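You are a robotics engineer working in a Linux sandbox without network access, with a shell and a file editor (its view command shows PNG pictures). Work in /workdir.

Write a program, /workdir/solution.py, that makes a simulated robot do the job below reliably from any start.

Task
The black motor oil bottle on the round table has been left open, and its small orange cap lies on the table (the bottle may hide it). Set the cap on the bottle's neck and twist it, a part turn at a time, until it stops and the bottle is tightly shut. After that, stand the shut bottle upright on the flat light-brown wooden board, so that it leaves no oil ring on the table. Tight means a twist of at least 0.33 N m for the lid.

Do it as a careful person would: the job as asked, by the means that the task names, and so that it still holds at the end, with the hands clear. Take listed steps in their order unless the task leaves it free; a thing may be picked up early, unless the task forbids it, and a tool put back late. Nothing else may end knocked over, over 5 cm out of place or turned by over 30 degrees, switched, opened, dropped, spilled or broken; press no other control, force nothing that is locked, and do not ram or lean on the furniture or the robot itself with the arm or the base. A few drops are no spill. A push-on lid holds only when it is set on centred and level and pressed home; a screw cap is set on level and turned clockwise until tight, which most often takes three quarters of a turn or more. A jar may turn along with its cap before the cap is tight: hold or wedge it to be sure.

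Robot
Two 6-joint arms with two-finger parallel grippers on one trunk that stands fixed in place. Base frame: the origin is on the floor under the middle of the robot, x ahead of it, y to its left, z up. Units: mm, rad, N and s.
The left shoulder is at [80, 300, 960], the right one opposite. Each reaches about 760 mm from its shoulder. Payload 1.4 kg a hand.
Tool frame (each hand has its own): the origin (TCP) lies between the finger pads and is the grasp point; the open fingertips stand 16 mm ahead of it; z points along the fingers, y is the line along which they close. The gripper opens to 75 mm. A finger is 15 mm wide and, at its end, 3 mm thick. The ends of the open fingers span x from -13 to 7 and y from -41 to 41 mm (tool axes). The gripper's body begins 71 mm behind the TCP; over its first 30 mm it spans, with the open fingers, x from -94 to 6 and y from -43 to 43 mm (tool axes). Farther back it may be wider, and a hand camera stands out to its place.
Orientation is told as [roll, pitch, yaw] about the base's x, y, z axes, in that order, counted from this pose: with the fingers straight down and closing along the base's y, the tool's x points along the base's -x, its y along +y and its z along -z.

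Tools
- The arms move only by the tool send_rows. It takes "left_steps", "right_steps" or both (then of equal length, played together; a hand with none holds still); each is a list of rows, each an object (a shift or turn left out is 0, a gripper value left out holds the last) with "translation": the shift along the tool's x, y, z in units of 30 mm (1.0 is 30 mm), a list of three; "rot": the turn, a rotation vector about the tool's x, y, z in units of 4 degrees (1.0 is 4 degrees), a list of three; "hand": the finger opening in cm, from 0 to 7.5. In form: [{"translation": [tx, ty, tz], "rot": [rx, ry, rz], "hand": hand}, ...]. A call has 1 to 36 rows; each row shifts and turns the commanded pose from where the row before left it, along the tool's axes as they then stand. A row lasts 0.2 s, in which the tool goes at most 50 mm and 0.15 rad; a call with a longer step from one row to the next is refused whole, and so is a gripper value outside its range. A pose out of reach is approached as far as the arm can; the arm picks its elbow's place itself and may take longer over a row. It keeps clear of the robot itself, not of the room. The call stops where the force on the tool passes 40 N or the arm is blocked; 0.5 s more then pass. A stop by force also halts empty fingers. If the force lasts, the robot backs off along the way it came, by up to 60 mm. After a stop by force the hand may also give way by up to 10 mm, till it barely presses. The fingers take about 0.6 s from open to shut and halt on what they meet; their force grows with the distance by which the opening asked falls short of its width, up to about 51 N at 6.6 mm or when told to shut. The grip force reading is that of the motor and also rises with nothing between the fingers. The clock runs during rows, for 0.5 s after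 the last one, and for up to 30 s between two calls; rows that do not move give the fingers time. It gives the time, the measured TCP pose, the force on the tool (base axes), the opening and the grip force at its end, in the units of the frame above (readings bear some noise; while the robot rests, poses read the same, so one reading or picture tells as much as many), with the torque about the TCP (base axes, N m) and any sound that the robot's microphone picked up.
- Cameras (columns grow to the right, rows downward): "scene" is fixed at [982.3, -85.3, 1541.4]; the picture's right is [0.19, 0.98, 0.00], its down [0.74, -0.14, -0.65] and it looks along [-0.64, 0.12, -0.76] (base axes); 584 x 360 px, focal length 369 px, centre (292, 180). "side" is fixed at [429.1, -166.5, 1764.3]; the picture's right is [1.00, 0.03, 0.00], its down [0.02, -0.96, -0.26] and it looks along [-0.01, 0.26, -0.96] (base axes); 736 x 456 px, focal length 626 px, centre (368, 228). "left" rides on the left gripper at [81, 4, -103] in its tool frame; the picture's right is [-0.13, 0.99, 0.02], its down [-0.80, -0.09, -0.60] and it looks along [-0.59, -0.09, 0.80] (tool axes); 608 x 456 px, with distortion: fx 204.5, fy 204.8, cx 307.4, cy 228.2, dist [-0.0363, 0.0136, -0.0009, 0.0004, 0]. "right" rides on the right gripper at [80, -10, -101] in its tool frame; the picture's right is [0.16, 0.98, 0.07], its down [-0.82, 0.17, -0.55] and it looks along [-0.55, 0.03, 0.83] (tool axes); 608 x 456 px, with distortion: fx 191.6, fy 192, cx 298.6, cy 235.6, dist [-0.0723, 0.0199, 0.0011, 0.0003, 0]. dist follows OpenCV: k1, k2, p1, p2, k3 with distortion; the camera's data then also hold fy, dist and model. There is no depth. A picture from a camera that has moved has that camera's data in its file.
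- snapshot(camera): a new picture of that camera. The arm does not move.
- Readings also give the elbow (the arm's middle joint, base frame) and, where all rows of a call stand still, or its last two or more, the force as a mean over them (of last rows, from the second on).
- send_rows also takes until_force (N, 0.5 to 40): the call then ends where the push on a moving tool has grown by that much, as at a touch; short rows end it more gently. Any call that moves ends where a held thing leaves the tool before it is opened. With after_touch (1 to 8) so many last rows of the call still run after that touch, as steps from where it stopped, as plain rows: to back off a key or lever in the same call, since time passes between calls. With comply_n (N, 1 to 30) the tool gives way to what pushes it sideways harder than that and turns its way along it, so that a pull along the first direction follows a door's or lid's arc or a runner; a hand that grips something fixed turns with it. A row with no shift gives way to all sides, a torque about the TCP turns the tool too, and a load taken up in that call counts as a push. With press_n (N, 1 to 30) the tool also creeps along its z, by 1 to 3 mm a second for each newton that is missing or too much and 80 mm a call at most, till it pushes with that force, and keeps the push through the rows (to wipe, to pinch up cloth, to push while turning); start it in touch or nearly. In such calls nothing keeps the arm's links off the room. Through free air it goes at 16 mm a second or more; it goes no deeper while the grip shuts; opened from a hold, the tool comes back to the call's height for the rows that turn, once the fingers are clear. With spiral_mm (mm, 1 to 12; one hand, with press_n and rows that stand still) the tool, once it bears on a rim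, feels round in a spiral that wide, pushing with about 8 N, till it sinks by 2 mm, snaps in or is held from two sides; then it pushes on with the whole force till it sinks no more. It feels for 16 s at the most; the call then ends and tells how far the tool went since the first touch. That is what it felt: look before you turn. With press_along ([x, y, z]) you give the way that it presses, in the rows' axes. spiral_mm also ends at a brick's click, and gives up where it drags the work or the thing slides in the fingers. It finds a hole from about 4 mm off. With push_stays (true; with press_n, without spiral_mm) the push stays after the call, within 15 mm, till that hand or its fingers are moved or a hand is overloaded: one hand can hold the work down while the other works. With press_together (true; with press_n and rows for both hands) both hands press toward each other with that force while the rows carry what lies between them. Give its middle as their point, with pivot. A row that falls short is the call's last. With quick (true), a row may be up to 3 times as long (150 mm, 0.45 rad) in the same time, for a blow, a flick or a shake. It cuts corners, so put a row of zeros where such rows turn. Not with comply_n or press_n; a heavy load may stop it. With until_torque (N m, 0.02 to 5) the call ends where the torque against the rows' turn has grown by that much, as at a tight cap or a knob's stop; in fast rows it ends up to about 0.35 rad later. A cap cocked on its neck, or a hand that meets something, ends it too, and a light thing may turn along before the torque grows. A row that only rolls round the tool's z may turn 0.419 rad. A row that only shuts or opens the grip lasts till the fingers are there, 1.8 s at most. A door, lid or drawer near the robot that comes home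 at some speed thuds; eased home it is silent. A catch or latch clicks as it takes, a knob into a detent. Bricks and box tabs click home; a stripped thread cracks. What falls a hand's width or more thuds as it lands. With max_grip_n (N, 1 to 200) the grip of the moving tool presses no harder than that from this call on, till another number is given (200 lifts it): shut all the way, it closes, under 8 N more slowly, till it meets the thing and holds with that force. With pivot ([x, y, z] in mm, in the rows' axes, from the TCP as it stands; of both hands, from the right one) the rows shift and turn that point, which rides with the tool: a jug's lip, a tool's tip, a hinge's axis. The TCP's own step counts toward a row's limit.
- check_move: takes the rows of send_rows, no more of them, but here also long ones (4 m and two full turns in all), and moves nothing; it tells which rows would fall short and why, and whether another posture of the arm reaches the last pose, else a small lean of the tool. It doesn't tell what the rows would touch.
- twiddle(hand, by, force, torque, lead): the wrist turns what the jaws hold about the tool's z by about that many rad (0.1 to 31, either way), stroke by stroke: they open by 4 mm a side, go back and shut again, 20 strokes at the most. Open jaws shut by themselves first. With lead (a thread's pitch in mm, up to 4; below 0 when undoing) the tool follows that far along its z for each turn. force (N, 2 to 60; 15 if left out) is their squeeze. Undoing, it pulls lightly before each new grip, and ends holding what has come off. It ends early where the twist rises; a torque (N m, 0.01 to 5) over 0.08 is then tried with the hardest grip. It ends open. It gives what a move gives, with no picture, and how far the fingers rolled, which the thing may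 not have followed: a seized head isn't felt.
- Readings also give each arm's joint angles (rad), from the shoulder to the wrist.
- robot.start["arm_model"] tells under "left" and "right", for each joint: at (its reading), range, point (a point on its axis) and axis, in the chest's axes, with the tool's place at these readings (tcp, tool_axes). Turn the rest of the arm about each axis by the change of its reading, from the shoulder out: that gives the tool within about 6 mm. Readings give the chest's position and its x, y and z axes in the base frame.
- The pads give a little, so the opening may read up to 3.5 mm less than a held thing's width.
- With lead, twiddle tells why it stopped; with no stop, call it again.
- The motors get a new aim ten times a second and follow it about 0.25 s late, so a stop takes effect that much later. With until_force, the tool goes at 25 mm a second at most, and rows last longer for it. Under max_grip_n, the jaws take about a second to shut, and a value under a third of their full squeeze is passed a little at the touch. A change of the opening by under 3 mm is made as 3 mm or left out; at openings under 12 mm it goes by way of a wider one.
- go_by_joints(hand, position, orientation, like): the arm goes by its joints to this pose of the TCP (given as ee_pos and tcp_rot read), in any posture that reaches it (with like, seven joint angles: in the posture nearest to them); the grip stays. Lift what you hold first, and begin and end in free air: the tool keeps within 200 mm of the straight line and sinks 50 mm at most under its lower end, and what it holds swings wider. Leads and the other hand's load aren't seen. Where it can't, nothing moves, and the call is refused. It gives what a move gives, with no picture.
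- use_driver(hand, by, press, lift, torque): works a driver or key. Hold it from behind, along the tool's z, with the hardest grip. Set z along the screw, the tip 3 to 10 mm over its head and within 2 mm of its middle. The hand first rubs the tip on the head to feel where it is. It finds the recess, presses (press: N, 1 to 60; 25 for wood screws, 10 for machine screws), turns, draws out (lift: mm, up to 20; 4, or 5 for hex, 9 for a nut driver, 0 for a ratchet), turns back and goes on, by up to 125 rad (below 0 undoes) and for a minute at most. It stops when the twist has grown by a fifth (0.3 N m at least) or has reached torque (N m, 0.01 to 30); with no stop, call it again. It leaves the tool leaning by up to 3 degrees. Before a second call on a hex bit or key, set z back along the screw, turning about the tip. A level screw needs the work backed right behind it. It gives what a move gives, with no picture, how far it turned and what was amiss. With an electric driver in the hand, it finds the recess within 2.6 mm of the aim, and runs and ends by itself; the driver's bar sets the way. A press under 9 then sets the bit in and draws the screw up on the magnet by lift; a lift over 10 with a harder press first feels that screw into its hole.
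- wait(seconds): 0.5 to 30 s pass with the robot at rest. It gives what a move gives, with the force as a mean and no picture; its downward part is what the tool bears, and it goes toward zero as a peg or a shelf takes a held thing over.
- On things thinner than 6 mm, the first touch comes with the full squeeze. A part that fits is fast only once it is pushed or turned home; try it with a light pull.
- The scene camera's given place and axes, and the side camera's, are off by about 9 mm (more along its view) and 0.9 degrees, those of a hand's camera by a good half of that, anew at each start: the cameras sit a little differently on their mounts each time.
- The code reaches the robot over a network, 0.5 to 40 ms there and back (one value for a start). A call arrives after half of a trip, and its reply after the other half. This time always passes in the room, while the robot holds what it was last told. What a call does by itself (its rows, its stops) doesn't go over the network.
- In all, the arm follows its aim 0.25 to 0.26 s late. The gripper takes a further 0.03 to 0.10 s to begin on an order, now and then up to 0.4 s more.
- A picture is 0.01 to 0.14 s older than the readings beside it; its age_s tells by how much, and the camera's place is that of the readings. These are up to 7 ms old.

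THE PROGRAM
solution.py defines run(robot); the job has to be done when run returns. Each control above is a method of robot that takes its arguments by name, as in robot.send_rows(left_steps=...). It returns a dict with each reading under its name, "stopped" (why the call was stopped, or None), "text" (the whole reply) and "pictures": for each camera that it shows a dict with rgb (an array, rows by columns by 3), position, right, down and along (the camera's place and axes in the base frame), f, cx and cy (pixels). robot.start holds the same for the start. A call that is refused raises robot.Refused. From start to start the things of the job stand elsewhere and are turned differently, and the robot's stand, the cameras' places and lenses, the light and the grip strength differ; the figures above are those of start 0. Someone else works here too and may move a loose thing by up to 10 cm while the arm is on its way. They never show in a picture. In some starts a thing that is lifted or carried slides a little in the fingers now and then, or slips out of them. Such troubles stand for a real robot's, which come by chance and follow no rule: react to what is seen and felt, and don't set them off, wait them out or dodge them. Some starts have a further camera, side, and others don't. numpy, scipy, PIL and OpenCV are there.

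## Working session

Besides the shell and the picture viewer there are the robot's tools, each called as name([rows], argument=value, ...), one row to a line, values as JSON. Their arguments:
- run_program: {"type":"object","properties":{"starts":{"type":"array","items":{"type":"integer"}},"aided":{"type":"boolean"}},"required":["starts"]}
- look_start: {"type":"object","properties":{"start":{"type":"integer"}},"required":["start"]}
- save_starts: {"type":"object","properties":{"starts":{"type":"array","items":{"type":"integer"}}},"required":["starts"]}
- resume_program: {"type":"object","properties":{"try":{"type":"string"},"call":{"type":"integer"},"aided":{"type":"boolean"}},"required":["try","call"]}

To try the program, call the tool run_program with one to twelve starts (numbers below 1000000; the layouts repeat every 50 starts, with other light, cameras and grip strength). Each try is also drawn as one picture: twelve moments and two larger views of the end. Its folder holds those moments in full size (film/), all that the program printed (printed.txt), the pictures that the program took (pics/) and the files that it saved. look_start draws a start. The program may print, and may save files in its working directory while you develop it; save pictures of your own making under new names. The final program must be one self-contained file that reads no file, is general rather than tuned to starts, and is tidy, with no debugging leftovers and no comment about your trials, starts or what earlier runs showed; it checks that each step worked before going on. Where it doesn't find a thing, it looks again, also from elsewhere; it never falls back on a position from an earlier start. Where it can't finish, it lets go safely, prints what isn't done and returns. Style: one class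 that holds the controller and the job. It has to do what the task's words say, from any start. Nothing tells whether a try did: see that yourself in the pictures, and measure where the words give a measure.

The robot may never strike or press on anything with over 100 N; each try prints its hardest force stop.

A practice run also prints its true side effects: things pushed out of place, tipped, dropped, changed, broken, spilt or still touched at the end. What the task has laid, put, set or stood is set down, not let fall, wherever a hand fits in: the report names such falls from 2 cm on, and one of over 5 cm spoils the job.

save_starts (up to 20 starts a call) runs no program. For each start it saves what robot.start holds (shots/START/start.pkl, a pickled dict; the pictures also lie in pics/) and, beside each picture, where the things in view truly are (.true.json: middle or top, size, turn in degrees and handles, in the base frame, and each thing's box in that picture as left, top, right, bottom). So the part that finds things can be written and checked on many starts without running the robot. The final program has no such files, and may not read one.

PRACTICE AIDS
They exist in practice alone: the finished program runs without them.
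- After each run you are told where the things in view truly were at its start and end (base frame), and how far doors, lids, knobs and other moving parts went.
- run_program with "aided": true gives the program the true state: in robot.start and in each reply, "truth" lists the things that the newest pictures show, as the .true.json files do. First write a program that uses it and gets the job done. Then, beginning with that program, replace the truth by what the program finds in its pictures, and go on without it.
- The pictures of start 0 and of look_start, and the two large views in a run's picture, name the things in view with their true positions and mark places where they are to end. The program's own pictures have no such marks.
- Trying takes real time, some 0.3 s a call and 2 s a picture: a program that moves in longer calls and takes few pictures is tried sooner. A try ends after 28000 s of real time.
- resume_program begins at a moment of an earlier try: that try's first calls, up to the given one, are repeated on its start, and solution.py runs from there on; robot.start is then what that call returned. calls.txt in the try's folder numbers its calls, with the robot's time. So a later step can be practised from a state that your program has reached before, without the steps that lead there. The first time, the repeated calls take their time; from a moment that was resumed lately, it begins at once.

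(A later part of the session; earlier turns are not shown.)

```bash
cd /workdir; ls; ls dev src runs; cat src/a_geom.py
```

```text
dev
pics
runs
shots
solution.py
src
start0
dev:
ba.pkl
ba.py
ba2.py
ba3.py
jid.py
kin.py
m.png
m_left.png
m_right.png
m_scene.png
m_side.png
mlog.py
mont.py
summ.py
t_ik.py
vis0.py
xlib.py
z1.png
z2.png
zoom.py

runs:
003_start0
004_start37
005_start37
006_start37
007_start37
008_start37
009_start19
009_start21
009_start37
010_start37
011_start37
012_start0
012_start21
012_start30
012_start35
012_start7

src:
a_geom.py
import cv2
import numpy as np
from scipy import ndimage
from scipy.spatial import ConvexHull
from scipy.spatial.transform import Rotation

UP = np.array([0.0, 0.0, 1.0])
FINGERS_DOWN = np.diag([-1.0, 1.0, -1.0, 1.0])
DEG = np.pi / 180


def frame(shift=(0, 0, 0), turn=(0, 0, 0)):
    """The 4x4 pose with this origin and rotation vector."""
    pose = np.eye(4)
    pose[:3, :3] = cv2.Rodrigues(np.array(turn, float))[0]
    pose[:3, 3] = shift
    return pose


def rotvec(pose):
    return Rotation.from_matrix(pose[:3, :3]).as_rotvec()


def apply(pose, points):
    return np.asarray(points) @ pose[:3, :3].T + pose[:3, 3]


def level(angle):
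    """The horizontal unit vector at this angle from the base's x."""
    return np.array([np.cos(angle), np.sin(angle), 0.0])


def wrap(angle, period=2 * np.pi):
    return (angle + period / 2) % period - period / 2


def tool_pose(point, heading, tilt):
    """Fingers closing horizontally, and tilted up from straight down toward the heading."""
    return frame(point, heading * UP) @ frame(turn=(0, -tilt, 0)) @ FINGERS_DOWN


def line(start, end, step=25.0, turn=0.1):
    """Evenly spaced poses after start, up to and including end."""
    shift = end[:3, 3] - start[:3, 3]
    spin = rotvec(np.linalg.inv(start) @ end)
    count = int(np.ceil(max(np.linalg.norm(shift) / step, np.linalg.norm(spin) / turn, 1)))
    return [frame(shift * k / count) @ start @ frame(turn=spin * k / count) for k in range(1, count + 1)]


def arm_model(model, chest):
    """The six moving joints of an arm, with the lengths that its inverse kinematics need."""
    moving = [0, 1, 3, 4, 5, 6]
    at, limits, axis = (np.array(model[key], float)[moving] for key in ("at", "range", "axis"))
    point = np.array(model["point"])[moving] + chest
    axis /= np.linalg.norm(axis, axis=1, keepdims=True)
    tool = frame(np.array(model["tcp"]) + chest, rotvec(np.array(model["tool_axes"]).T))
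    wrist = point[4] + axis[4] * ((point[5] - point[4]) @ axis[4])
    fore = point[3] - point[2]
    return dict(at=at, limits=limits, axis=axis, point=point, tool=tool,
                wrist=apply(np.linalg.inv(tool), wrist),
                lengths=[np.linalg.norm(v) for v in (point[2] - point[1], fore, wrist - point[3])],
                crank=at[1] + at[2] - np.arctan2(np.hypot(*fore[:2]), fore[2]),
                signs=np.sign([axis[0, 2], axis[4] @ tool[:3, 0], axis[5] @ tool[:3, 2]]))


def forward(arm, angles):
    """The tool's pose at these joint angles, and the Jacobian of its shift and turn."""
    pose, points, axes = np.eye(4), [], []
    for point, axis, change in zip(arm["point"], arm["axis"], angles - arm["at"]):
        points.append(apply(pose, point))
        axes.append(pose[:3, :3] @ axis)
        joint = frame(turn=axis * change)
        joint[:3, 3] = point - joint[:3, :3] @ point
        pose = pose @ joint
    pose = pose @ arm["tool"]
    return pose, np.vstack([np.cross(axes, pose[:3, 3] - points).T, np.transpose(axes)])


def inverse(arm, pose, margin=0.0):
    """Elbow-up joint angles for a tool pose, or None if it is not that far inside the arm's range."""
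    upper, fore, hand = arm["lengths"]
    base, shoulder = arm["point"][:2]
    wrist = apply(pose, arm["wrist"])
    swing = np.arctan2(wrist[1] - base[1], wrist[0] - base[0])
    out, across, fingers = level(swing), level(swing + np.pi / 2), pose[:3, 2]
    pitch = np.pi - np.arctan2(fingers @ out, -fingers[2])
    reach = (wrist - base) @ out - np.hypot(*(shoulder - base)[:2]) - hand * np.sin(pitch)
    rise = wrist[2] - shoulder[2] - hand * np.cos(pitch)
    cosine = (reach ** 2 + rise ** 2 - upper ** 2 - fore ** 2) / (2 * upper * fore)
    if abs(cosine) > np.cos(0.1 + 2.5 * margin):
        return None
    bend = np.arccos(cosine)
    lift = np.arctan2(reach, rise) - np.arctan2(fore * np.sin(bend), upper + fore * cosine)
    elbow = bend + arm["crank"]
    hinge = out * np.cos(pitch) - UP * np.sin(pitch)
    roll = np.arctan2(-pose[:3, 1] @ hinge, pose[:3, 0] @ hinge)
    swing, side, roll = arm["signs"] * [swing, -np.arcsin(np.clip(fingers @ across, -1, 1)), roll]
    angles = np.array([swing, lift, elbow, pitch - lift - elbow, np.pi / 2 + side, roll])
    inside = (angles > arm["limits"][:, 0] + margin) & (angles < arm["limits"][:, 1] - margin)
    return angles if inside.all() else None


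def section(length, width, radius, z, pieces=6):
    """The corners of a horizontal rectangle with rounded corners."""
    arc = np.linspace(0, np.pi / 2, pieces + 1)
    corner = np.c_[length / 2 + radius * (np.cos(arc) - 1), width / 2 + radius * (np.sin(arc) - 1), arc * 0 + z]
    return np.vstack([corner * (sx, sy, 1) for sx in (1, -1) for sy in (1, -1)])


def circle(radius, z, pieces=8):
    return section(2 * radius, 2 * radius, radius, z, pieces)


def solid(*corners, spacing=4.0):
    """A convex solid: its face planes, and points along its edges with the two faces that meet there."""
    hull = ConvexHull(np.unique(np.vstack(corners).round(6), axis=0))
    planes, face_of = np.unique(hull.equations.round(4), axis=0, return_inverse=True)
    points, spans, faces = [], [], []
    for one, (triangle, others) in enumerate(zip(hull.simplices, hull.neighbors)):
        for k, other in enumerate(others):
            if one < other and hull.equations[one, :3] @ hull.equations[other, :3] < 0.9999:
                a, b = hull.points[np.delete(triangle, k)]
                count = max(1, round(np.linalg.norm(b - a) / spacing))
                points += [a + (b - a) * (i + 0.5) / count for i in range(count)]
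                spans += [(b - a) / count] * count
                faces += [face_of.ravel()[[one, other]]] * count
    return dict(planes=planes, points=np.array(points), spans=np.array(spans), faces=np.array(faces))


def rim(body, eye):
    """Points of a solid's outline as seen from eye, each with its stretch of edge, running one way round."""
    facing = (body["planes"] @ np.append(eye, 1) > 0)[body["faces"]]
    on = facing[:, 0] != facing[:, 1]
    points, spans = body["points"][on], body["spans"][on]
    outward = body["planes"][body["faces"][on], :3].sum(axis=1)
    return points, spans * np.sign(np.sum(np.cross(spans, points - eye) * outward, axis=1))[:, None]


def hides(body, eye, points, grow=0.0):
    """Which points the solid, grown by so much, hides from eye."""
    normals, offsets = body["planes"][:, :3], body["planes"][:, 3] - grow
    slope = (points - eye) @ normals.T
    crossing = -(normals @ eye + offsets) / np.where(slope == 0, 1e-9, slope)
    enter = np.where(slope < 0, crossing, 0).max(axis=1, initial=0)
    return enter < np.where(slope >= 0, crossing, 1).min(axis=1, initial=1)


def gap(body, points):
    """How far each point lies outside the solid (too little near its corners)."""
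    return (points @ body["planes"][:, :3].T + body["planes"][:, 3]).max(axis=1)


def project(lens, points):
    """Pixels of points given in the camera's axes; those outside the lens's field land far off the picture."""
    (fx, fy, cx, cy), (k1, k2, p1, p2, k3) = lens
    depth = np.maximum(points[..., 2], 1.0)
    x, y = points[..., 0] / depth, points[..., 1] / depth
    r2 = np.minimum(x * x + y * y, 5.0)
    gain = 1 + r2 * (k1 + r2 * (k2 + r2 * k3))
    return np.stack([fx * (x * gain + 2 * p1 * x * y + p2 * (r2 + 2 * x * x)) + cx - 0.5,
                     fy * (y * gain + 2 * p2 * x * y + p1 * (r2 + 2 * y * y)) + cy - 0.5], axis=-1)


def sample(image, pixels):
    """The image's values at a two-dimensional array of pixels."""
    return cv2.remap(image, pixels.astype(np.float32), None, cv2.INTER_LINEAR, borderMode=cv2.BORDER_REPLICATE)
```

```bash
cd /workdir; cat dev/ba.py; cat dev/ba3.py
```

```text
exec(open('/workdir/src/a_geom.py').read())
import pickle,sys
from scipy.optimize import least_squares
np.set_printoptions(precision=1,suppress=True,linewidth=200)
P0=dict(L=103,W=62,r=15,zs=150,zn=193,sn=.29,st=.29,foot=.93,zf=5,rr=18,zr=195,rt=1.5,top=223,cr=18,ch=22,cc=1,TR=395,TT=25)
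def verts(P):
    s=lambda k,z: section(P['L']*k,P['W']*k,P['r']*k,z)
    return dict(body=np.vstack([s(P['foot'],0),s(1,P['zf']),s(1,P['zs']),s(P['sn'],P['zn'])]),neck=np.vstack([s(P['st'],P['zr']),s(P['st'],P['top'])]),
      ring=np.vstack([circle(P['rr']-P['rt']*(1-np.cos(a)),P['zr']+P['rt']*np.sin(a)) for a in(-1.3,-.45,.45,1.3)]),
      cap=np.vstack([circle(P['cr'],0),circle(P['cr'],P['ch']-P['cc']),circle(P['cr']-P['cc'],P['ch'])]),
      board=np.vstack([section(220,120,.5,0,1),section(220,120,.5,25,1)]),table=np.vstack([circle(P['TR'],0,24),circle(P['TR'],-P['TT'],24)]))
OWN=dict(body='bottle',neck='bottle',ring='bottle',cap='cap',board='board',table='table')
def lens_of(p): return (p['f'],p.get('fy',p['f']),p['cx'],p['cy']),p.get('dist',np.zeros(5))
def cam_of(p): return frame(p['position'],rotvec(np.array([p['right'],p['down'],p['along']]).T))
def tool_of(r,h): return frame(r[h+'_ee_pos'],Rotation.from_euler('xyz',r[h+'_tcp_rot']).as_rotvec())@FINGERS_DOWN
def poses_of(th):
    O={k:frame(th[n]['centre'][:2]+[th[n]['foot_top_z'][0]],th[n]['yaw']*DEG*UP) for k,n in(('bottle','motor oil bottle'),('cap','lid'),('board','teak step'))}
    b=th['rag box']; O['table']=frame(apply(frame(b['centre'][:2]+[b['foot_top_z'][0]],(b['yaw']+83)*DEG*UP),[101,-174,0]))
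    return O
def hand_solids(w):
    f=[solid(np.array([[x,s*(w/2+y),z] for x,y,z in[(-13,0,16),(7,0,16),(-13,3,16),(7,3,16),(8,0,-70),(-90,0,-70),(8,22,-70),(-90,22,-70)]])) for s in(1,-1)]
    return f+[solid(np.array([[x,y,z] for x in(-94,8) for y in(-45,45) for z in(-68,-240)]))]
def rays(lens,uv):
    (fx,fy,cx,cy),d=lens
    p=cv2.undistortPointsIter((uv+.5).reshape(-1,1,2),np.array([[fx,0,cx],[0,fy,cy],[0,0,1.]]),np.array(d,float),None,None,(3,30,1e-6)).reshape(-1,2)
    p=np.c_[p,np.ones(len(p))]; return p/np.linalg.norm(p,axis=1)[:,None]
def edges(v,C,S,O,reach,parts):
    out=[]; Ci=np.linalg.inv(C)
    for n in parts:
        M=Ci@O[OWN[n]]; X,D=rim(S[n],np.linalg.inv(M)[:3,3]); Xc=apply(M,X); uv=project(v['lens'],Xc); t=project(v['lens'],apply(M,X+D*.1))-uv
        ln=np.linalg.norm(t,axis=1); t/=ln[:,None]+1e-9; nr=np.c_[t[:,1],-t[:,0]]
        H,W=v['rgb'].shape[:2]; ok=(uv>4).all(1)&(uv[:,0]<W-5)&(uv[:,1]<H-5)&(Xc[:,2]>10)
        for m in S:
            if m not in(n,'ring','table'):
                Mi=np.linalg.inv(Ci@O[OWN[m]]); ok&=~hides(S[m],Mi[:3,3],apply(Mi,Xc*(3 if {m,n}=={'body','neck'} else 1)),.3)
        for b in v['hand']: ok&=~hides(b,v['mount'][:3,3],apply(v['mount'],Xc),5)
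        if not ok.any(): continue
        X,uv,nr,t,ln=X[ok],uv[ok],nr[ok],t[ok],ln[ok]
        s=np.arange(-reach-1,reach+1.01,.5)
        pr=np.mean([sample(v['rgb'],uv[:,None]+nr[:,None]*s[None,:,None]+k*t[:,None]) for k in(-1,0,1)],0)
        a,b=pr[:,:-4],pr[:,4:]; s=s[2:-2]
        if n in('body','neck'):
            g=(b-a)@[.3,.59,.11]; w=1/(1+(a.max(2)/90)**4)
        else: g=np.linalg.norm(b-a,axis=2)/1.7; w=1/(1+np.exp(-((a[...,0]-a[...,2])/(a.sum(2)+10)-(.05 if n=='board' else .15))*20))
        pk=np.zeros(g.shape,bool); pk[:,1:-1]=(g[:,1:-1]>=g[:,2:])&(g[:,1:-1]>g[:,:-2])
        sc=np.where(pk&(g*w>5),np.minimum(g*w,40)*np.exp(-.5*(s/reach*1.5)**2),0); i=sc.argmax(1); k=np.arange(len(i)); ok=sc[k,i]>0; i=np.clip(i,1,len(s)-2)
        d=s[i]+.25*(g[k,i-1]-g[k,i+1])/np.minimum(g[k,i-1]+g[k,i+1]-2*g[k,i],-1e-6)
        out.append(dict(n=n,X=X[ok],uv=(uv+nr*d[:,None])[ok],nr=nr[ok],w=np.sqrt(np.minimum(ln[ok]*10/3,1))*(.4 if n=='table' else 1),all=uv,d=d[ok]))
    return out
def fitcam(v,S,O,sched=(14,14,10,7,5,3,2,2)):
    C=v['C']
    for reach in sched:
        E=edges(v,C,S,O,reach,[n for n in S if reach<6 or n not in('ring',)])
        def f(x):
            Ci=np.linalg.inv(C@frame(x[:3],x[3:]/200))
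            return np.concatenate([((project(v['lens'],apply(Ci@O[OWN[e['n']]],e['X']))-e['uv'])*e['nr']).sum(1)*e['w'] for e in E]+[x/5])
        x=least_squares(f,np.zeros(6),loss='cauchy',f_scale=reach/4,max_nfev=8).x; C=C@frame(x[:3],x[3:]/200)
    v['C']=C; v['E']=edges(v,C,S,O,2.5,list(S))
def draw(v,k=1):
    im=cv2.resize(v['rgb'][:,:,::-1].astype(np.uint8),None,fx=k,fy=k,interpolation=cv2.INTER_CUBIC)
    for e in v['E']:
        for u in e['all']: im[int((u[1]+.5)*k),int((u[0]+.5)*k)]=(0,255,0)
    return im
def load(d):
    log=pickle.load(open(d+'/log.pkl','rb')); O=poses_of({t['name']:t for t in log[0]['truth']}); V=[]
    for r in log:
        st=r.get('state',r)
        for c,p in r['pictures'].items():
            v=dict(cam=c,rgb=p['rgb'].astype(np.float32),lens=lens_of(p),C0=cam_of(p),C=cam_of(p),hand=[],st={k:x for k,x in st.items() if k!='pictures'},sg=r.get('sg'))
            if c in('left','right'): v['tool']=tool_of(st,c); v['mount']=np.linalg.inv(v['tool'])@v['C0']; v['hand']=hand_solids(st[c+'_gripper_width'])
            V.append(v)
    return O,V,log[0]
def solids(P): return {n:solid(x,spacing=dict(table=12,body=4,board=5).get(n,2)) for n,x in verts(P).items()}
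if __name__=='__main__':
    S=solids(P0); O,V,_=load(sys.argv[1])
    for v in V:
        fitcam(v,S,O); D=v['C']@np.linalg.inv(v['C0']); p=v.get('tool',v['C0'])[:3,3]
        print(v['cam'],apply(D,p)-p,rotvec(D)/DEG,{e['n']:f"{(abs(e['d'])<1).sum()}/{len(e['all'])}" for e in v['E']})
    ims=[draw(V[i])[:300] for i in(5,6,7,9,13,14,15,17,23)]
    cv2.imwrite('/workdir/dev/m.png',np.vstack([np.hstack(ims[i:i+3]) for i in(0,3,6)]))
import sys; sys.path.insert(0,'/workdir/dev')
from ba import *
P,runs=pickle.load(open('/workdir/dev/ba.pkl','rb'))
for ri,(O,V,s0) in enumerate(runs):
  for h in('left','right'):
    A=arm_model(s0['arm_model'][h],np.array(s0['chest position'])); Vs=[v for v in V if v['cam']==h]
    for v in Vs: v['q']=inverse(A,v['tool']); v['sup']=sum((abs(e['d'])<1).sum() for e in v['E'])/sum(len(e['all']) for e in v['E'])
    Vs=[v for v in Vs if v['sup']>.62]
    def f(x):
        r=[]
        for v in Vs:
            sg=v['sg'] if v['sg'] is not None else np.zeros(6)
            T=forward(A,v['q']+(x[6:12]-x[12:18]*sg)*DEG)[0]; C=T@frame(x[:3])@v['mount']@frame(turn=x[3:6]*DEG); D=v['C']@np.linalg.inv(C); p=T[:3,3]
            r.append(np.r_[apply(D,p)-p,rotvec(D)/DEG*4])
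        return np.r_[np.ravel(r),x[:3]/3,x[3:6]/.3,x[6:12]/2,x[12:]/.5]
    x=least_squares(f,np.zeros(18),loss='soft_l1',f_scale=2).x; r=f(x)[:-18].reshape(-1,6)/[1,1,1,4,4,4]
    print(ri,h,len(Vs),'mount',x[:6],'joints',x[6:12],'play',x[12:].round(2).tolist(),'rms',np.sqrt((r**2).mean(0)).round(2).tolist())
    if ri==2 and h=='left': print(r)
```

```bash
cd /workdir; cat dev/xlib.py; cat solution.py; cat dev/summ.py dev/mlog.py
```

```text
import numpy as np, pickle, time
from scipy.spatial.transform import Rotation as Rot
np.set_printoptions(precision=2,suppress=True,linewidth=200)
DOWN=np.diag([-1.,1.,-1.]); Z=np.array([0,0,1.])
def rv(v): return Rot.from_rotvec(v).as_matrix()
def tool_R(h,t): return rv([0,0,np.radians(h)])@rv([0,-np.radians(t),0])@DOWN
def pose(r,h): return np.array(r[h+'_ee_pos']),Rot.from_euler('xyz',r[h+'_tcp_rot']).as_matrix()@DOWN
def rows(p0,R0,p1,R1,step=30,ang=.1):
    w=Rot.from_matrix(R0.T@R1).as_rotvec()
    n=int(max(1,np.ceil(max(np.linalg.norm(p1-p0)/step,np.linalg.norm(w)/ang))))
    return [dict(translation=((R0@rv(w*i/n)).T@(p1-p0)/n/30).tolist(),rot=(np.degrees(w/n)/4).tolist()) for i in range(n)]
class X:
    def __init__(s,robot):
        s.rb=robot; s.r=robot.start; s.cmd={h:pose(s.r,h) for h in('left','right')}; s.log=[s.r]; s.th={}; s.upd(s.r)
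    def upd(s,r):
        for t in r.get('truth') or []: s.th[t['name']]=t
    def show(s,h,tag):
        r=s.r; a,B=pose(r,h); p,R=s.cmd[h]
        extra=[l for l in r['text'].split('\n') if not l.startswith(('left_','right_','chest','t:','left joints','right joints'))]
        print(f"{tag} t={r['t']} {h} {a} e={(a-p).round().astype(int)} {np.degrees(Rot.from_matrix(B@R.T).as_rotvec()).round(1)} F={r[h+'_ft_force']} M={r[h+'_moment']} w={r[h+'_gripper_width']} g={r[h+'_grasp_force']}",*[f"{n[0]}{np.array(t['centre']).astype(int)}{t.get('yaw')}/{t.get('tilt')}" for n,t in s.th.items() if n in('lid','motor oil bottle')],*extra)
    def go(s,h,p=None,R=None,step=30,ang=.1,tag='go',**kw):
        p=s.cmd[h][0] if p is None else np.array(p,float); R=s.cmd[h][1] if R is None else R
        s.r=s.rb.send_rows(**{h+'_steps':rows(*s.cmd[h],p,R,step,ang)},**kw); s.cmd[h]=(p,R); s.upd(s.r)
        if tag: s.show(h,tag)
        if s.r['stopped']: s.cmd[h]=pose(s.r,h)
        return s.r
    def by(s,h,d,**kw): return s.go(h,s.cmd[h][0]+d,**kw)
    def servo(s,h,p,R,n=2,**kw):
        p=np.array(p,float); s.go(h,p,R,tag='',**kw)
        for i in range(n): s.by(h,p-pose(s.r,h)[0],tag='servo' if i==n-1 else '')
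    def grip(s,h,w,**kw):
        s.r=s.rb.send_rows(**{h+'_steps':[dict(hand=w/10),{}]},**kw); s.upd(s.r); s.show(h,'grip')
    def snap(s,*cams):
        for c in cams:
            r=s.rb.snapshot(camera=c); s.upd(r); r['state']={k:v for k,v in s.r.items() if k!='pictures'}; s.log.append(r)
    def c(s,n): return np.array(s.th[{'b':'motor oil bottle','l':'lid','t':'teak step'}[n]]['centre'])
    def save(s): pickle.dump(s.log,open('log.pkl','wb'))
import sys
def tofile(): sys.stdout=open('out.txt','w',buffering=1)
import cv2
import numpy as np
from scipy import ndimage
from scipy.spatial import ConvexHull
from scipy.spatial.transform import Rotation

UP = np.array([0.0, 0.0, 1.0])
FINGERS_DOWN = np.diag([-1.0, 1.0, -1.0, 1.0])
DEG = np.pi / 180


def frame(shift=(0, 0, 0), turn=(0, 0, 0)):
    """The 4x4 pose with this origin and rotation vector."""
    pose = np.eye(4)
    pose[:3, :3] = cv2.Rodrigues(np.array(turn, float))[0]
    pose[:3, 3] = shift
    return pose


def rotvec(pose):
    return Rotation.from_matrix(pose[:3, :3]).as_rotvec()


def apply(pose, points):
    return np.asarray(points) @ pose[:3, :3].T + pose[:3, 3]


def level(angle):
    """The horizontal unit vector at this angle from the base's x."""
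    return np.array([np.cos(angle), np.sin(angle), 0.0])


def wrap(angle, period=2 * np.pi):
    return (angle + period / 2) % period - period / 2


def tool_pose(point, heading, tilt):
    """Fingers closing horizontally, and tilted up from straight down toward the heading."""
    return frame(point, heading * UP) @ frame(turn=(0, -tilt, 0)) @ FINGERS_DOWN


def line(start, end, step=25.0, turn=0.1):
    """Evenly spaced poses after start, up to and including end."""
    shift = end[:3, 3] - start[:3, 3]
    spin = rotvec(np.linalg.inv(start) @ end)
    count = int(np.ceil(max(np.linalg.norm(shift) / step, np.linalg.norm(spin) / turn, 1)))
    return [frame(shift * k / count) @ start @ frame(turn=spin * k / count) for k in range(1, count + 1)]


def arm_model(model, chest):
    """The six moving joints of an arm, with the lengths that its inverse kinematics need."""
    moving = [0, 1, 3, 4, 5, 6]
    at, limits, axis = (np.array(model[key], float)[moving] for key in ("at", "range", "axis"))
    point = np.array(model["point"])[moving] + chest
    axis /= np.linalg.norm(axis, axis=1, keepdims=True)
    tool = frame(np.array(model["tcp"]) + chest, rotvec(np.array(model["tool_axes"]).T))
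    wrist = point[4] + axis[4] * ((point[5] - point[4]) @ axis[4])
    fore = point[3] - point[2]
    return dict(at=at, limits=limits, axis=axis, point=point, tool=tool,
                wrist=apply(np.linalg.inv(tool), wrist),
                lengths=[np.linalg.norm(v) for v in (point[2] - point[1], fore, wrist - point[3])],
                crank=at[1] + at[2] - np.arctan2(np.hypot(*fore[:2]), fore[2]),
                signs=np.sign([axis[0, 2], axis[4] @ tool[:3, 0], axis[5] @ tool[:3, 2]]))


def forward(arm, angles):
    """The tool's pose at these joint angles, and the Jacobian of its shift and turn."""
    pose, points, axes = np.eye(4), [], []
    for point, axis, change in zip(arm["point"], arm["axis"], angles - arm["at"]):
        points.append(apply(pose, point))
        axes.append(pose[:3, :3] @ axis)
        joint = frame(turn=axis * change)
        joint[:3, 3] = point - joint[:3, :3] @ point
        pose = pose @ joint
    pose = pose @ arm["tool"]
    return pose, np.vstack([np.cross(axes, pose[:3, 3] - points).T, np.transpose(axes)])


def inverse(arm, pose, margin=0.0):
    """Elbow-up joint angles for a tool pose, or None if it is not that far inside the arm's range."""
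    upper, fore, hand = arm["lengths"]
    base, shoulder = arm["point"][:2]
    wrist = apply(pose, arm["wrist"])
    swing = np.arctan2(wrist[1] - base[1], wrist[0] - base[0])
    out, across, fingers = level(swing), level(swing + np.pi / 2), pose[:3, 2]
    pitch = np.pi - np.arctan2(fingers @ out, -fingers[2])
    reach = (wrist - base) @ out - np.hypot(*(shoulder - base)[:2]) - hand * np.sin(pitch)
    rise = wrist[2] - shoulder[2] - hand * np.cos(pitch)
    cosine = (reach ** 2 + rise ** 2 - upper ** 2 - fore ** 2) / (2 * upper * fore)
    if abs(cosine) > np.cos(0.1 + 2.5 * margin):
        return None
    bend = np.arccos(cosine)
    lift = np.arctan2(reach, rise) - np.arctan2(fore * np.sin(bend), upper + fore * cosine)
    elbow = bend + arm["crank"]
    hinge = out * np.cos(pitch) - UP * np.sin(pitch)
    roll = np.arctan2(-pose[:3, 1] @ hinge, pose[:3, 0] @ hinge)
    swing, side, roll = arm["signs"] * [swing, -np.arcsin(np.clip(fingers @ across, -1, 1)), roll]
    angles = np.array([swing, lift, elbow, pitch - lift - elbow, np.pi / 2 + side, roll])
    inside = (angles > arm["limits"][:, 0] + margin) & (angles < arm["limits"][:, 1] - margin)
    return angles if inside.all() else None


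def section(length, width, radius, z, pieces=6):
    """The corners of a horizontal rectangle with rounded corners."""
    arc = np.linspace(0, np.pi / 2, pieces + 1)
    corner = np.c_[length / 2 + radius * (np.cos(arc) - 1), width / 2 + radius * (np.sin(arc) - 1), arc * 0 + z]
    return np.vstack([corner * (sx, sy, 1) for sx in (1, -1) for sy in (1, -1)])


def circle(radius, z, pieces=8):
    return section(2 * radius, 2 * radius, radius, z, pieces)


def solid(*corners, spacing=4.0):
    """A convex solid: its face planes, and points along its edges with the two faces that meet there."""
    hull = ConvexHull(np.unique(np.vstack(corners).round(6), axis=0))
    planes, face_of = np.unique(hull.equations.round(4), axis=0, return_inverse=True)
    points, spans, faces = [], [], []
    for one, (triangle, others) in enumerate(zip(hull.simplices, hull.neighbors)):
        for k, other in enumerate(others):
            if one < other and hull.equations[one, :3] @ hull.equations[other, :3] < 0.9999:
                a, b = hull.points[np.delete(triangle, k)]
                count = max(1, round(np.linalg.norm(b - a) / spacing))
                points += [a + (b - a) * (i + 0.5) / count for i in range(count)]
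                spans += [(b - a) / count] * count
                faces += [face_of.ravel()[[one, other]]] * count
    return dict(planes=planes, points=np.array(points), spans=np.array(spans), faces=np.array(faces))


def rim(body, eye):
    """Points of a solid's outline as seen from eye, each with its stretch of edge, running one way round."""
    facing = (body["planes"] @ np.append(eye, 1) > 0)[body["faces"]]
    on = facing[:, 0] != facing[:, 1]
    points, spans = body["points"][on], body["spans"][on]
    outward = body["planes"][body["faces"][on], :3].sum(axis=1)
    return points, spans * np.sign(np.sum(np.cross(spans, points - eye) * outward, axis=1))[:, None]


def hides(body, eye, points, grow=0.0):
    """Which points the solid, grown by so much, hides from eye."""
    normals, offsets = body["planes"][:, :3], body["planes"][:, 3] - grow
    slope = (points - eye) @ normals.T
    crossing = -(normals @ eye + offsets) / np.where(slope == 0, 1e-9, slope)
    enter = np.where(slope < 0, crossing, 0).max(axis=1, initial=0)
    return enter < np.where(slope >= 0, crossing, 1).min(axis=1, initial=1)


def gap(body, points):
    """How far each point lies outside the solid (too little near its corners)."""
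    return (points @ body["planes"][:, :3].T + body["planes"][:, 3]).max(axis=1)


def project(lens, points):
    """Pixels of points given in the camera's axes; those outside the lens's field land far off the picture."""
    (fx, fy, cx, cy), (k1, k2, p1, p2, k3) = lens
    depth = np.maximum(points[..., 2], 1.0)
    x, y = points[..., 0] / depth, points[..., 1] / depth
    r2 = np.minimum(x * x + y * y, 5.0)
    gain = 1 + r2 * (k1 + r2 * (k2 + r2 * k3))
    return np.stack([fx * (x * gain + 2 * p1 * x * y + p2 * (r2 + 2 * x * x)) + cx - 0.5,
                     fy * (y * gain + 2 * p2 * x * y + p1 * (r2 + 2 * y * y)) + cy - 0.5], axis=-1)


def sample(image, pixels):
    """The image's values at a two-dimensional array of pixels."""
    return cv2.remap(image, pixels.astype(np.float32), None, cv2.INTER_LINEAR, borderMode=cv2.BORDER_REPLICATE)
import pickle,sys
def run(robot):
    sys.stdout=open('out.txt','w',buffering=1); np.set_printoptions(precision=1,suppress=True,linewidth=200)
    r=robot.start; log=[r]; th={t['name']:t for t in r['truth']}
    A={h:arm_model(r['arm_model'][h],np.array(r['chest position'])) for h in('left','right')}
    LAG=np.array([3.5,11,11,7,6,4.5])/1000
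    cmd={h:A[h]['tool'] for h in A}; goal=dict(cmd); sg={h:np.zeros(6) for h in A}
    def go(h,T,snap=True):
        q=inverse(A[h],goal[h]); q1=inverse(A[h],T,.08)
        if q1 is None: print('unreach'); return
        rows=[]; n=int(np.ceil(abs(q1-q).max()/.07))+1; c=cmd[h]
        for k in range(1,n+1):
            sg[h]=np.clip(sg[h]+(q1-q)/n/.001,-1,1)
            P=forward(A[h],q+(q1-q)*k/n+LAG*sg[h])[0]; D=np.linalg.inv(c)@P; c=P
            rows.append(dict(translation=(D[:3,3]/30).tolist(),rot=(rotvec(D)/DEG/4).tolist()))
        r=robot.send_rows(**{h+'_steps':rows}); cmd[h]=c; goal[h]=T
        print(h,(np.delete(r[h+'_joint angles'],2)-q1)*1000,r[h+'_ee_pos']-T[:3,3],[l for l in r['text'].split('\n') if 'reach' in l or 'stop' in l])
        if snap:
            s=robot.snapshot(camera=h); s['state']=r; s['sg']=sg[h].copy(); log.append(s)
    b=np.array(th['motor oil bottle']['centre']); b[2]=0
    go('left',tool_pose((380,280,1020),-20*DEG,20*DEG))
    go('left',tool_pose((460,150,1020),-20*DEG,25*DEG))
    for hd,t,back in((-30,35,30),(-75,40,30),(-30,35,30),(15,40,30),(-30,35,30),(-30,50,100)):
        go('left',tool_pose(b+UP*1015-back*level(hd*DEG),hd*DEG,t*DEG))
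    go('left',tool_pose((380,280,1020),-20*DEG,20*DEG))
    go('left',tool_pose((380,280,880),-40*DEG,20*DEG))
    go('left',tool_pose((380,280,880),-50*DEG,60*DEG))
    go('right',tool_pose((420,-220,1000),40*DEG,22*DEG))
    for hd,t,back in((45,35,60),(90,45,60),(45,35,60),(0,40,60),(45,35,60),(45,45,200)):
        go('right',tool_pose(b+UP*1015-back*level(hd*DEG),hd*DEG,t*DEG))
    for hd,t,back in((45,70,150),(90,80,120),(45,80,120),(10,75,100)):
        go('right',tool_pose(b+UP*880-back*level(hd*DEG),hd*DEG,t*DEG))
    pickle.dump(log,open('log.pkl','wb'))
import json,glob,pickle,os,sys
def truth(s):
    th={}
    for f in glob.glob(f'/workdir/shots/{s}/pics/*.true.json'):
        for t in json.load(open(f))['things']:
            th.setdefault(t['name'],dict(t,cams=[]))['cams'].append(os.path.basename(f)[4:6])
    return th
if __name__=='__main__':
  for s in sorted(int(x) for x in os.listdir('shots')):
    th=truth(s)
    d=pickle.load(open(f'shots/{s}/start.pkl','rb'))
    print(s,list(d['pictures']), d['pictures']['scene']['position'],d['pictures']['scene']['rgb'].shape,d['pictures']['scene']['f'])
    for n in ['motor oil bottle','lid','teak step']:
        t=th.get(n)
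        print('   ',n[:5],*( (t['centre'],t['size'],t['yaw'],t['tilt'],t['foot_top_z'],t['cams']) if t else ['--']))
import sys,glob,cv2,numpy as np
d=sys.argv[1]; fs=sorted(glob.glob(d+'/pics/*.png'))
n=int(sys.argv[2]); k=float(sys.argv[3])
if len(sys.argv)>4: fs=[fs[int(i)] for i in sys.argv[4:]]
ims=[]
for f in fs:
    im=cv2.resize(cv2.imread(f),(int(608*k),int(456*k)),interpolation=cv2.INTER_AREA); cv2.putText(im,f.split('/')[-1][:-4],(5,20),0,.6,(0,0,255),2); ims.append(im)
while len(ims)%n: ims.append(ims[0]*0)
cv2.imwrite('/workdir/dev/m.png',np.vstack([np.hstack(ims[i:i+n]) for i in range(0,len(ims),n)]))
```

```bash
cd /workdir; ls runs/012_start7/pics runs/004_start37/pics runs/010_start37/pics; python3 dev/mlog.py runs/012_start7 3 0.85 0 1 2 3 4 5 6 12 13 ; cp dev/m.png dev/m1.png; python3 dev/mlog.py runs/004_start37 3 0.85
```

```text
runs/004_start37/pics:
000_left.json
000_left.png
000_right.json
000_right.png
000_scene.json
000_scene.png
000_side.json
000_side.png
006_right.json
006_right.png
008_right.json
008_right.png
010_right.json
010_right.png
011_scene.json
011_scene.png
016_left.json
016_left.png
021_left.json
021_left.png
025_left.json
025_left.png
028_left.json
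028_left.png
031_left.json
031_left.png
034_left.json
034_left.png
036_left.json
036_left.png
038_left.json
038_left.png
039_right.json
039_right.png
040_scene.json
040_scene.png
041_side.json
041_side.png

runs/010_start37/pics:
044_side.json
044_side.png
059_left.json
059_left.png
067_left.json
067_left.png
075_left.json
075_left.png
083_left.json
083_left.png
091_left.json
091_left.png
099_left.json
099_left.png
104_left.json
104_left.png
105_scene.json
105_scene.png

runs/012_start7/pics:
000_left.json
000_left.png
000_right.json
000_right.png
000_scene.json
000_scene.png
000_side.json
000_side.png
002_left.json
002_left.png
004_left.json
004_left.png
007_left.json
007_left.png
009_left.json
009_left.png
012_left.json
012_left.png
014_left.json
014_left.png
017_left.json
017_left.png
019_left.json
019_left.png
022_left.json
022_left.png
024_left.json
024_left.png
027_left.json
027_left.png
029_right.json
029_right.png
031_right.json
031_right.png
034_right.json
034_right.png
036_right.json
036_right.png
039_right.json
039_right.png
041_right.json
041_right.png
044_right.json
044_right.png
047_right.json
047_right.png
049_right.json
049_right.png
052_right.json
052_right.png
054_right.json
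054_right.png
```

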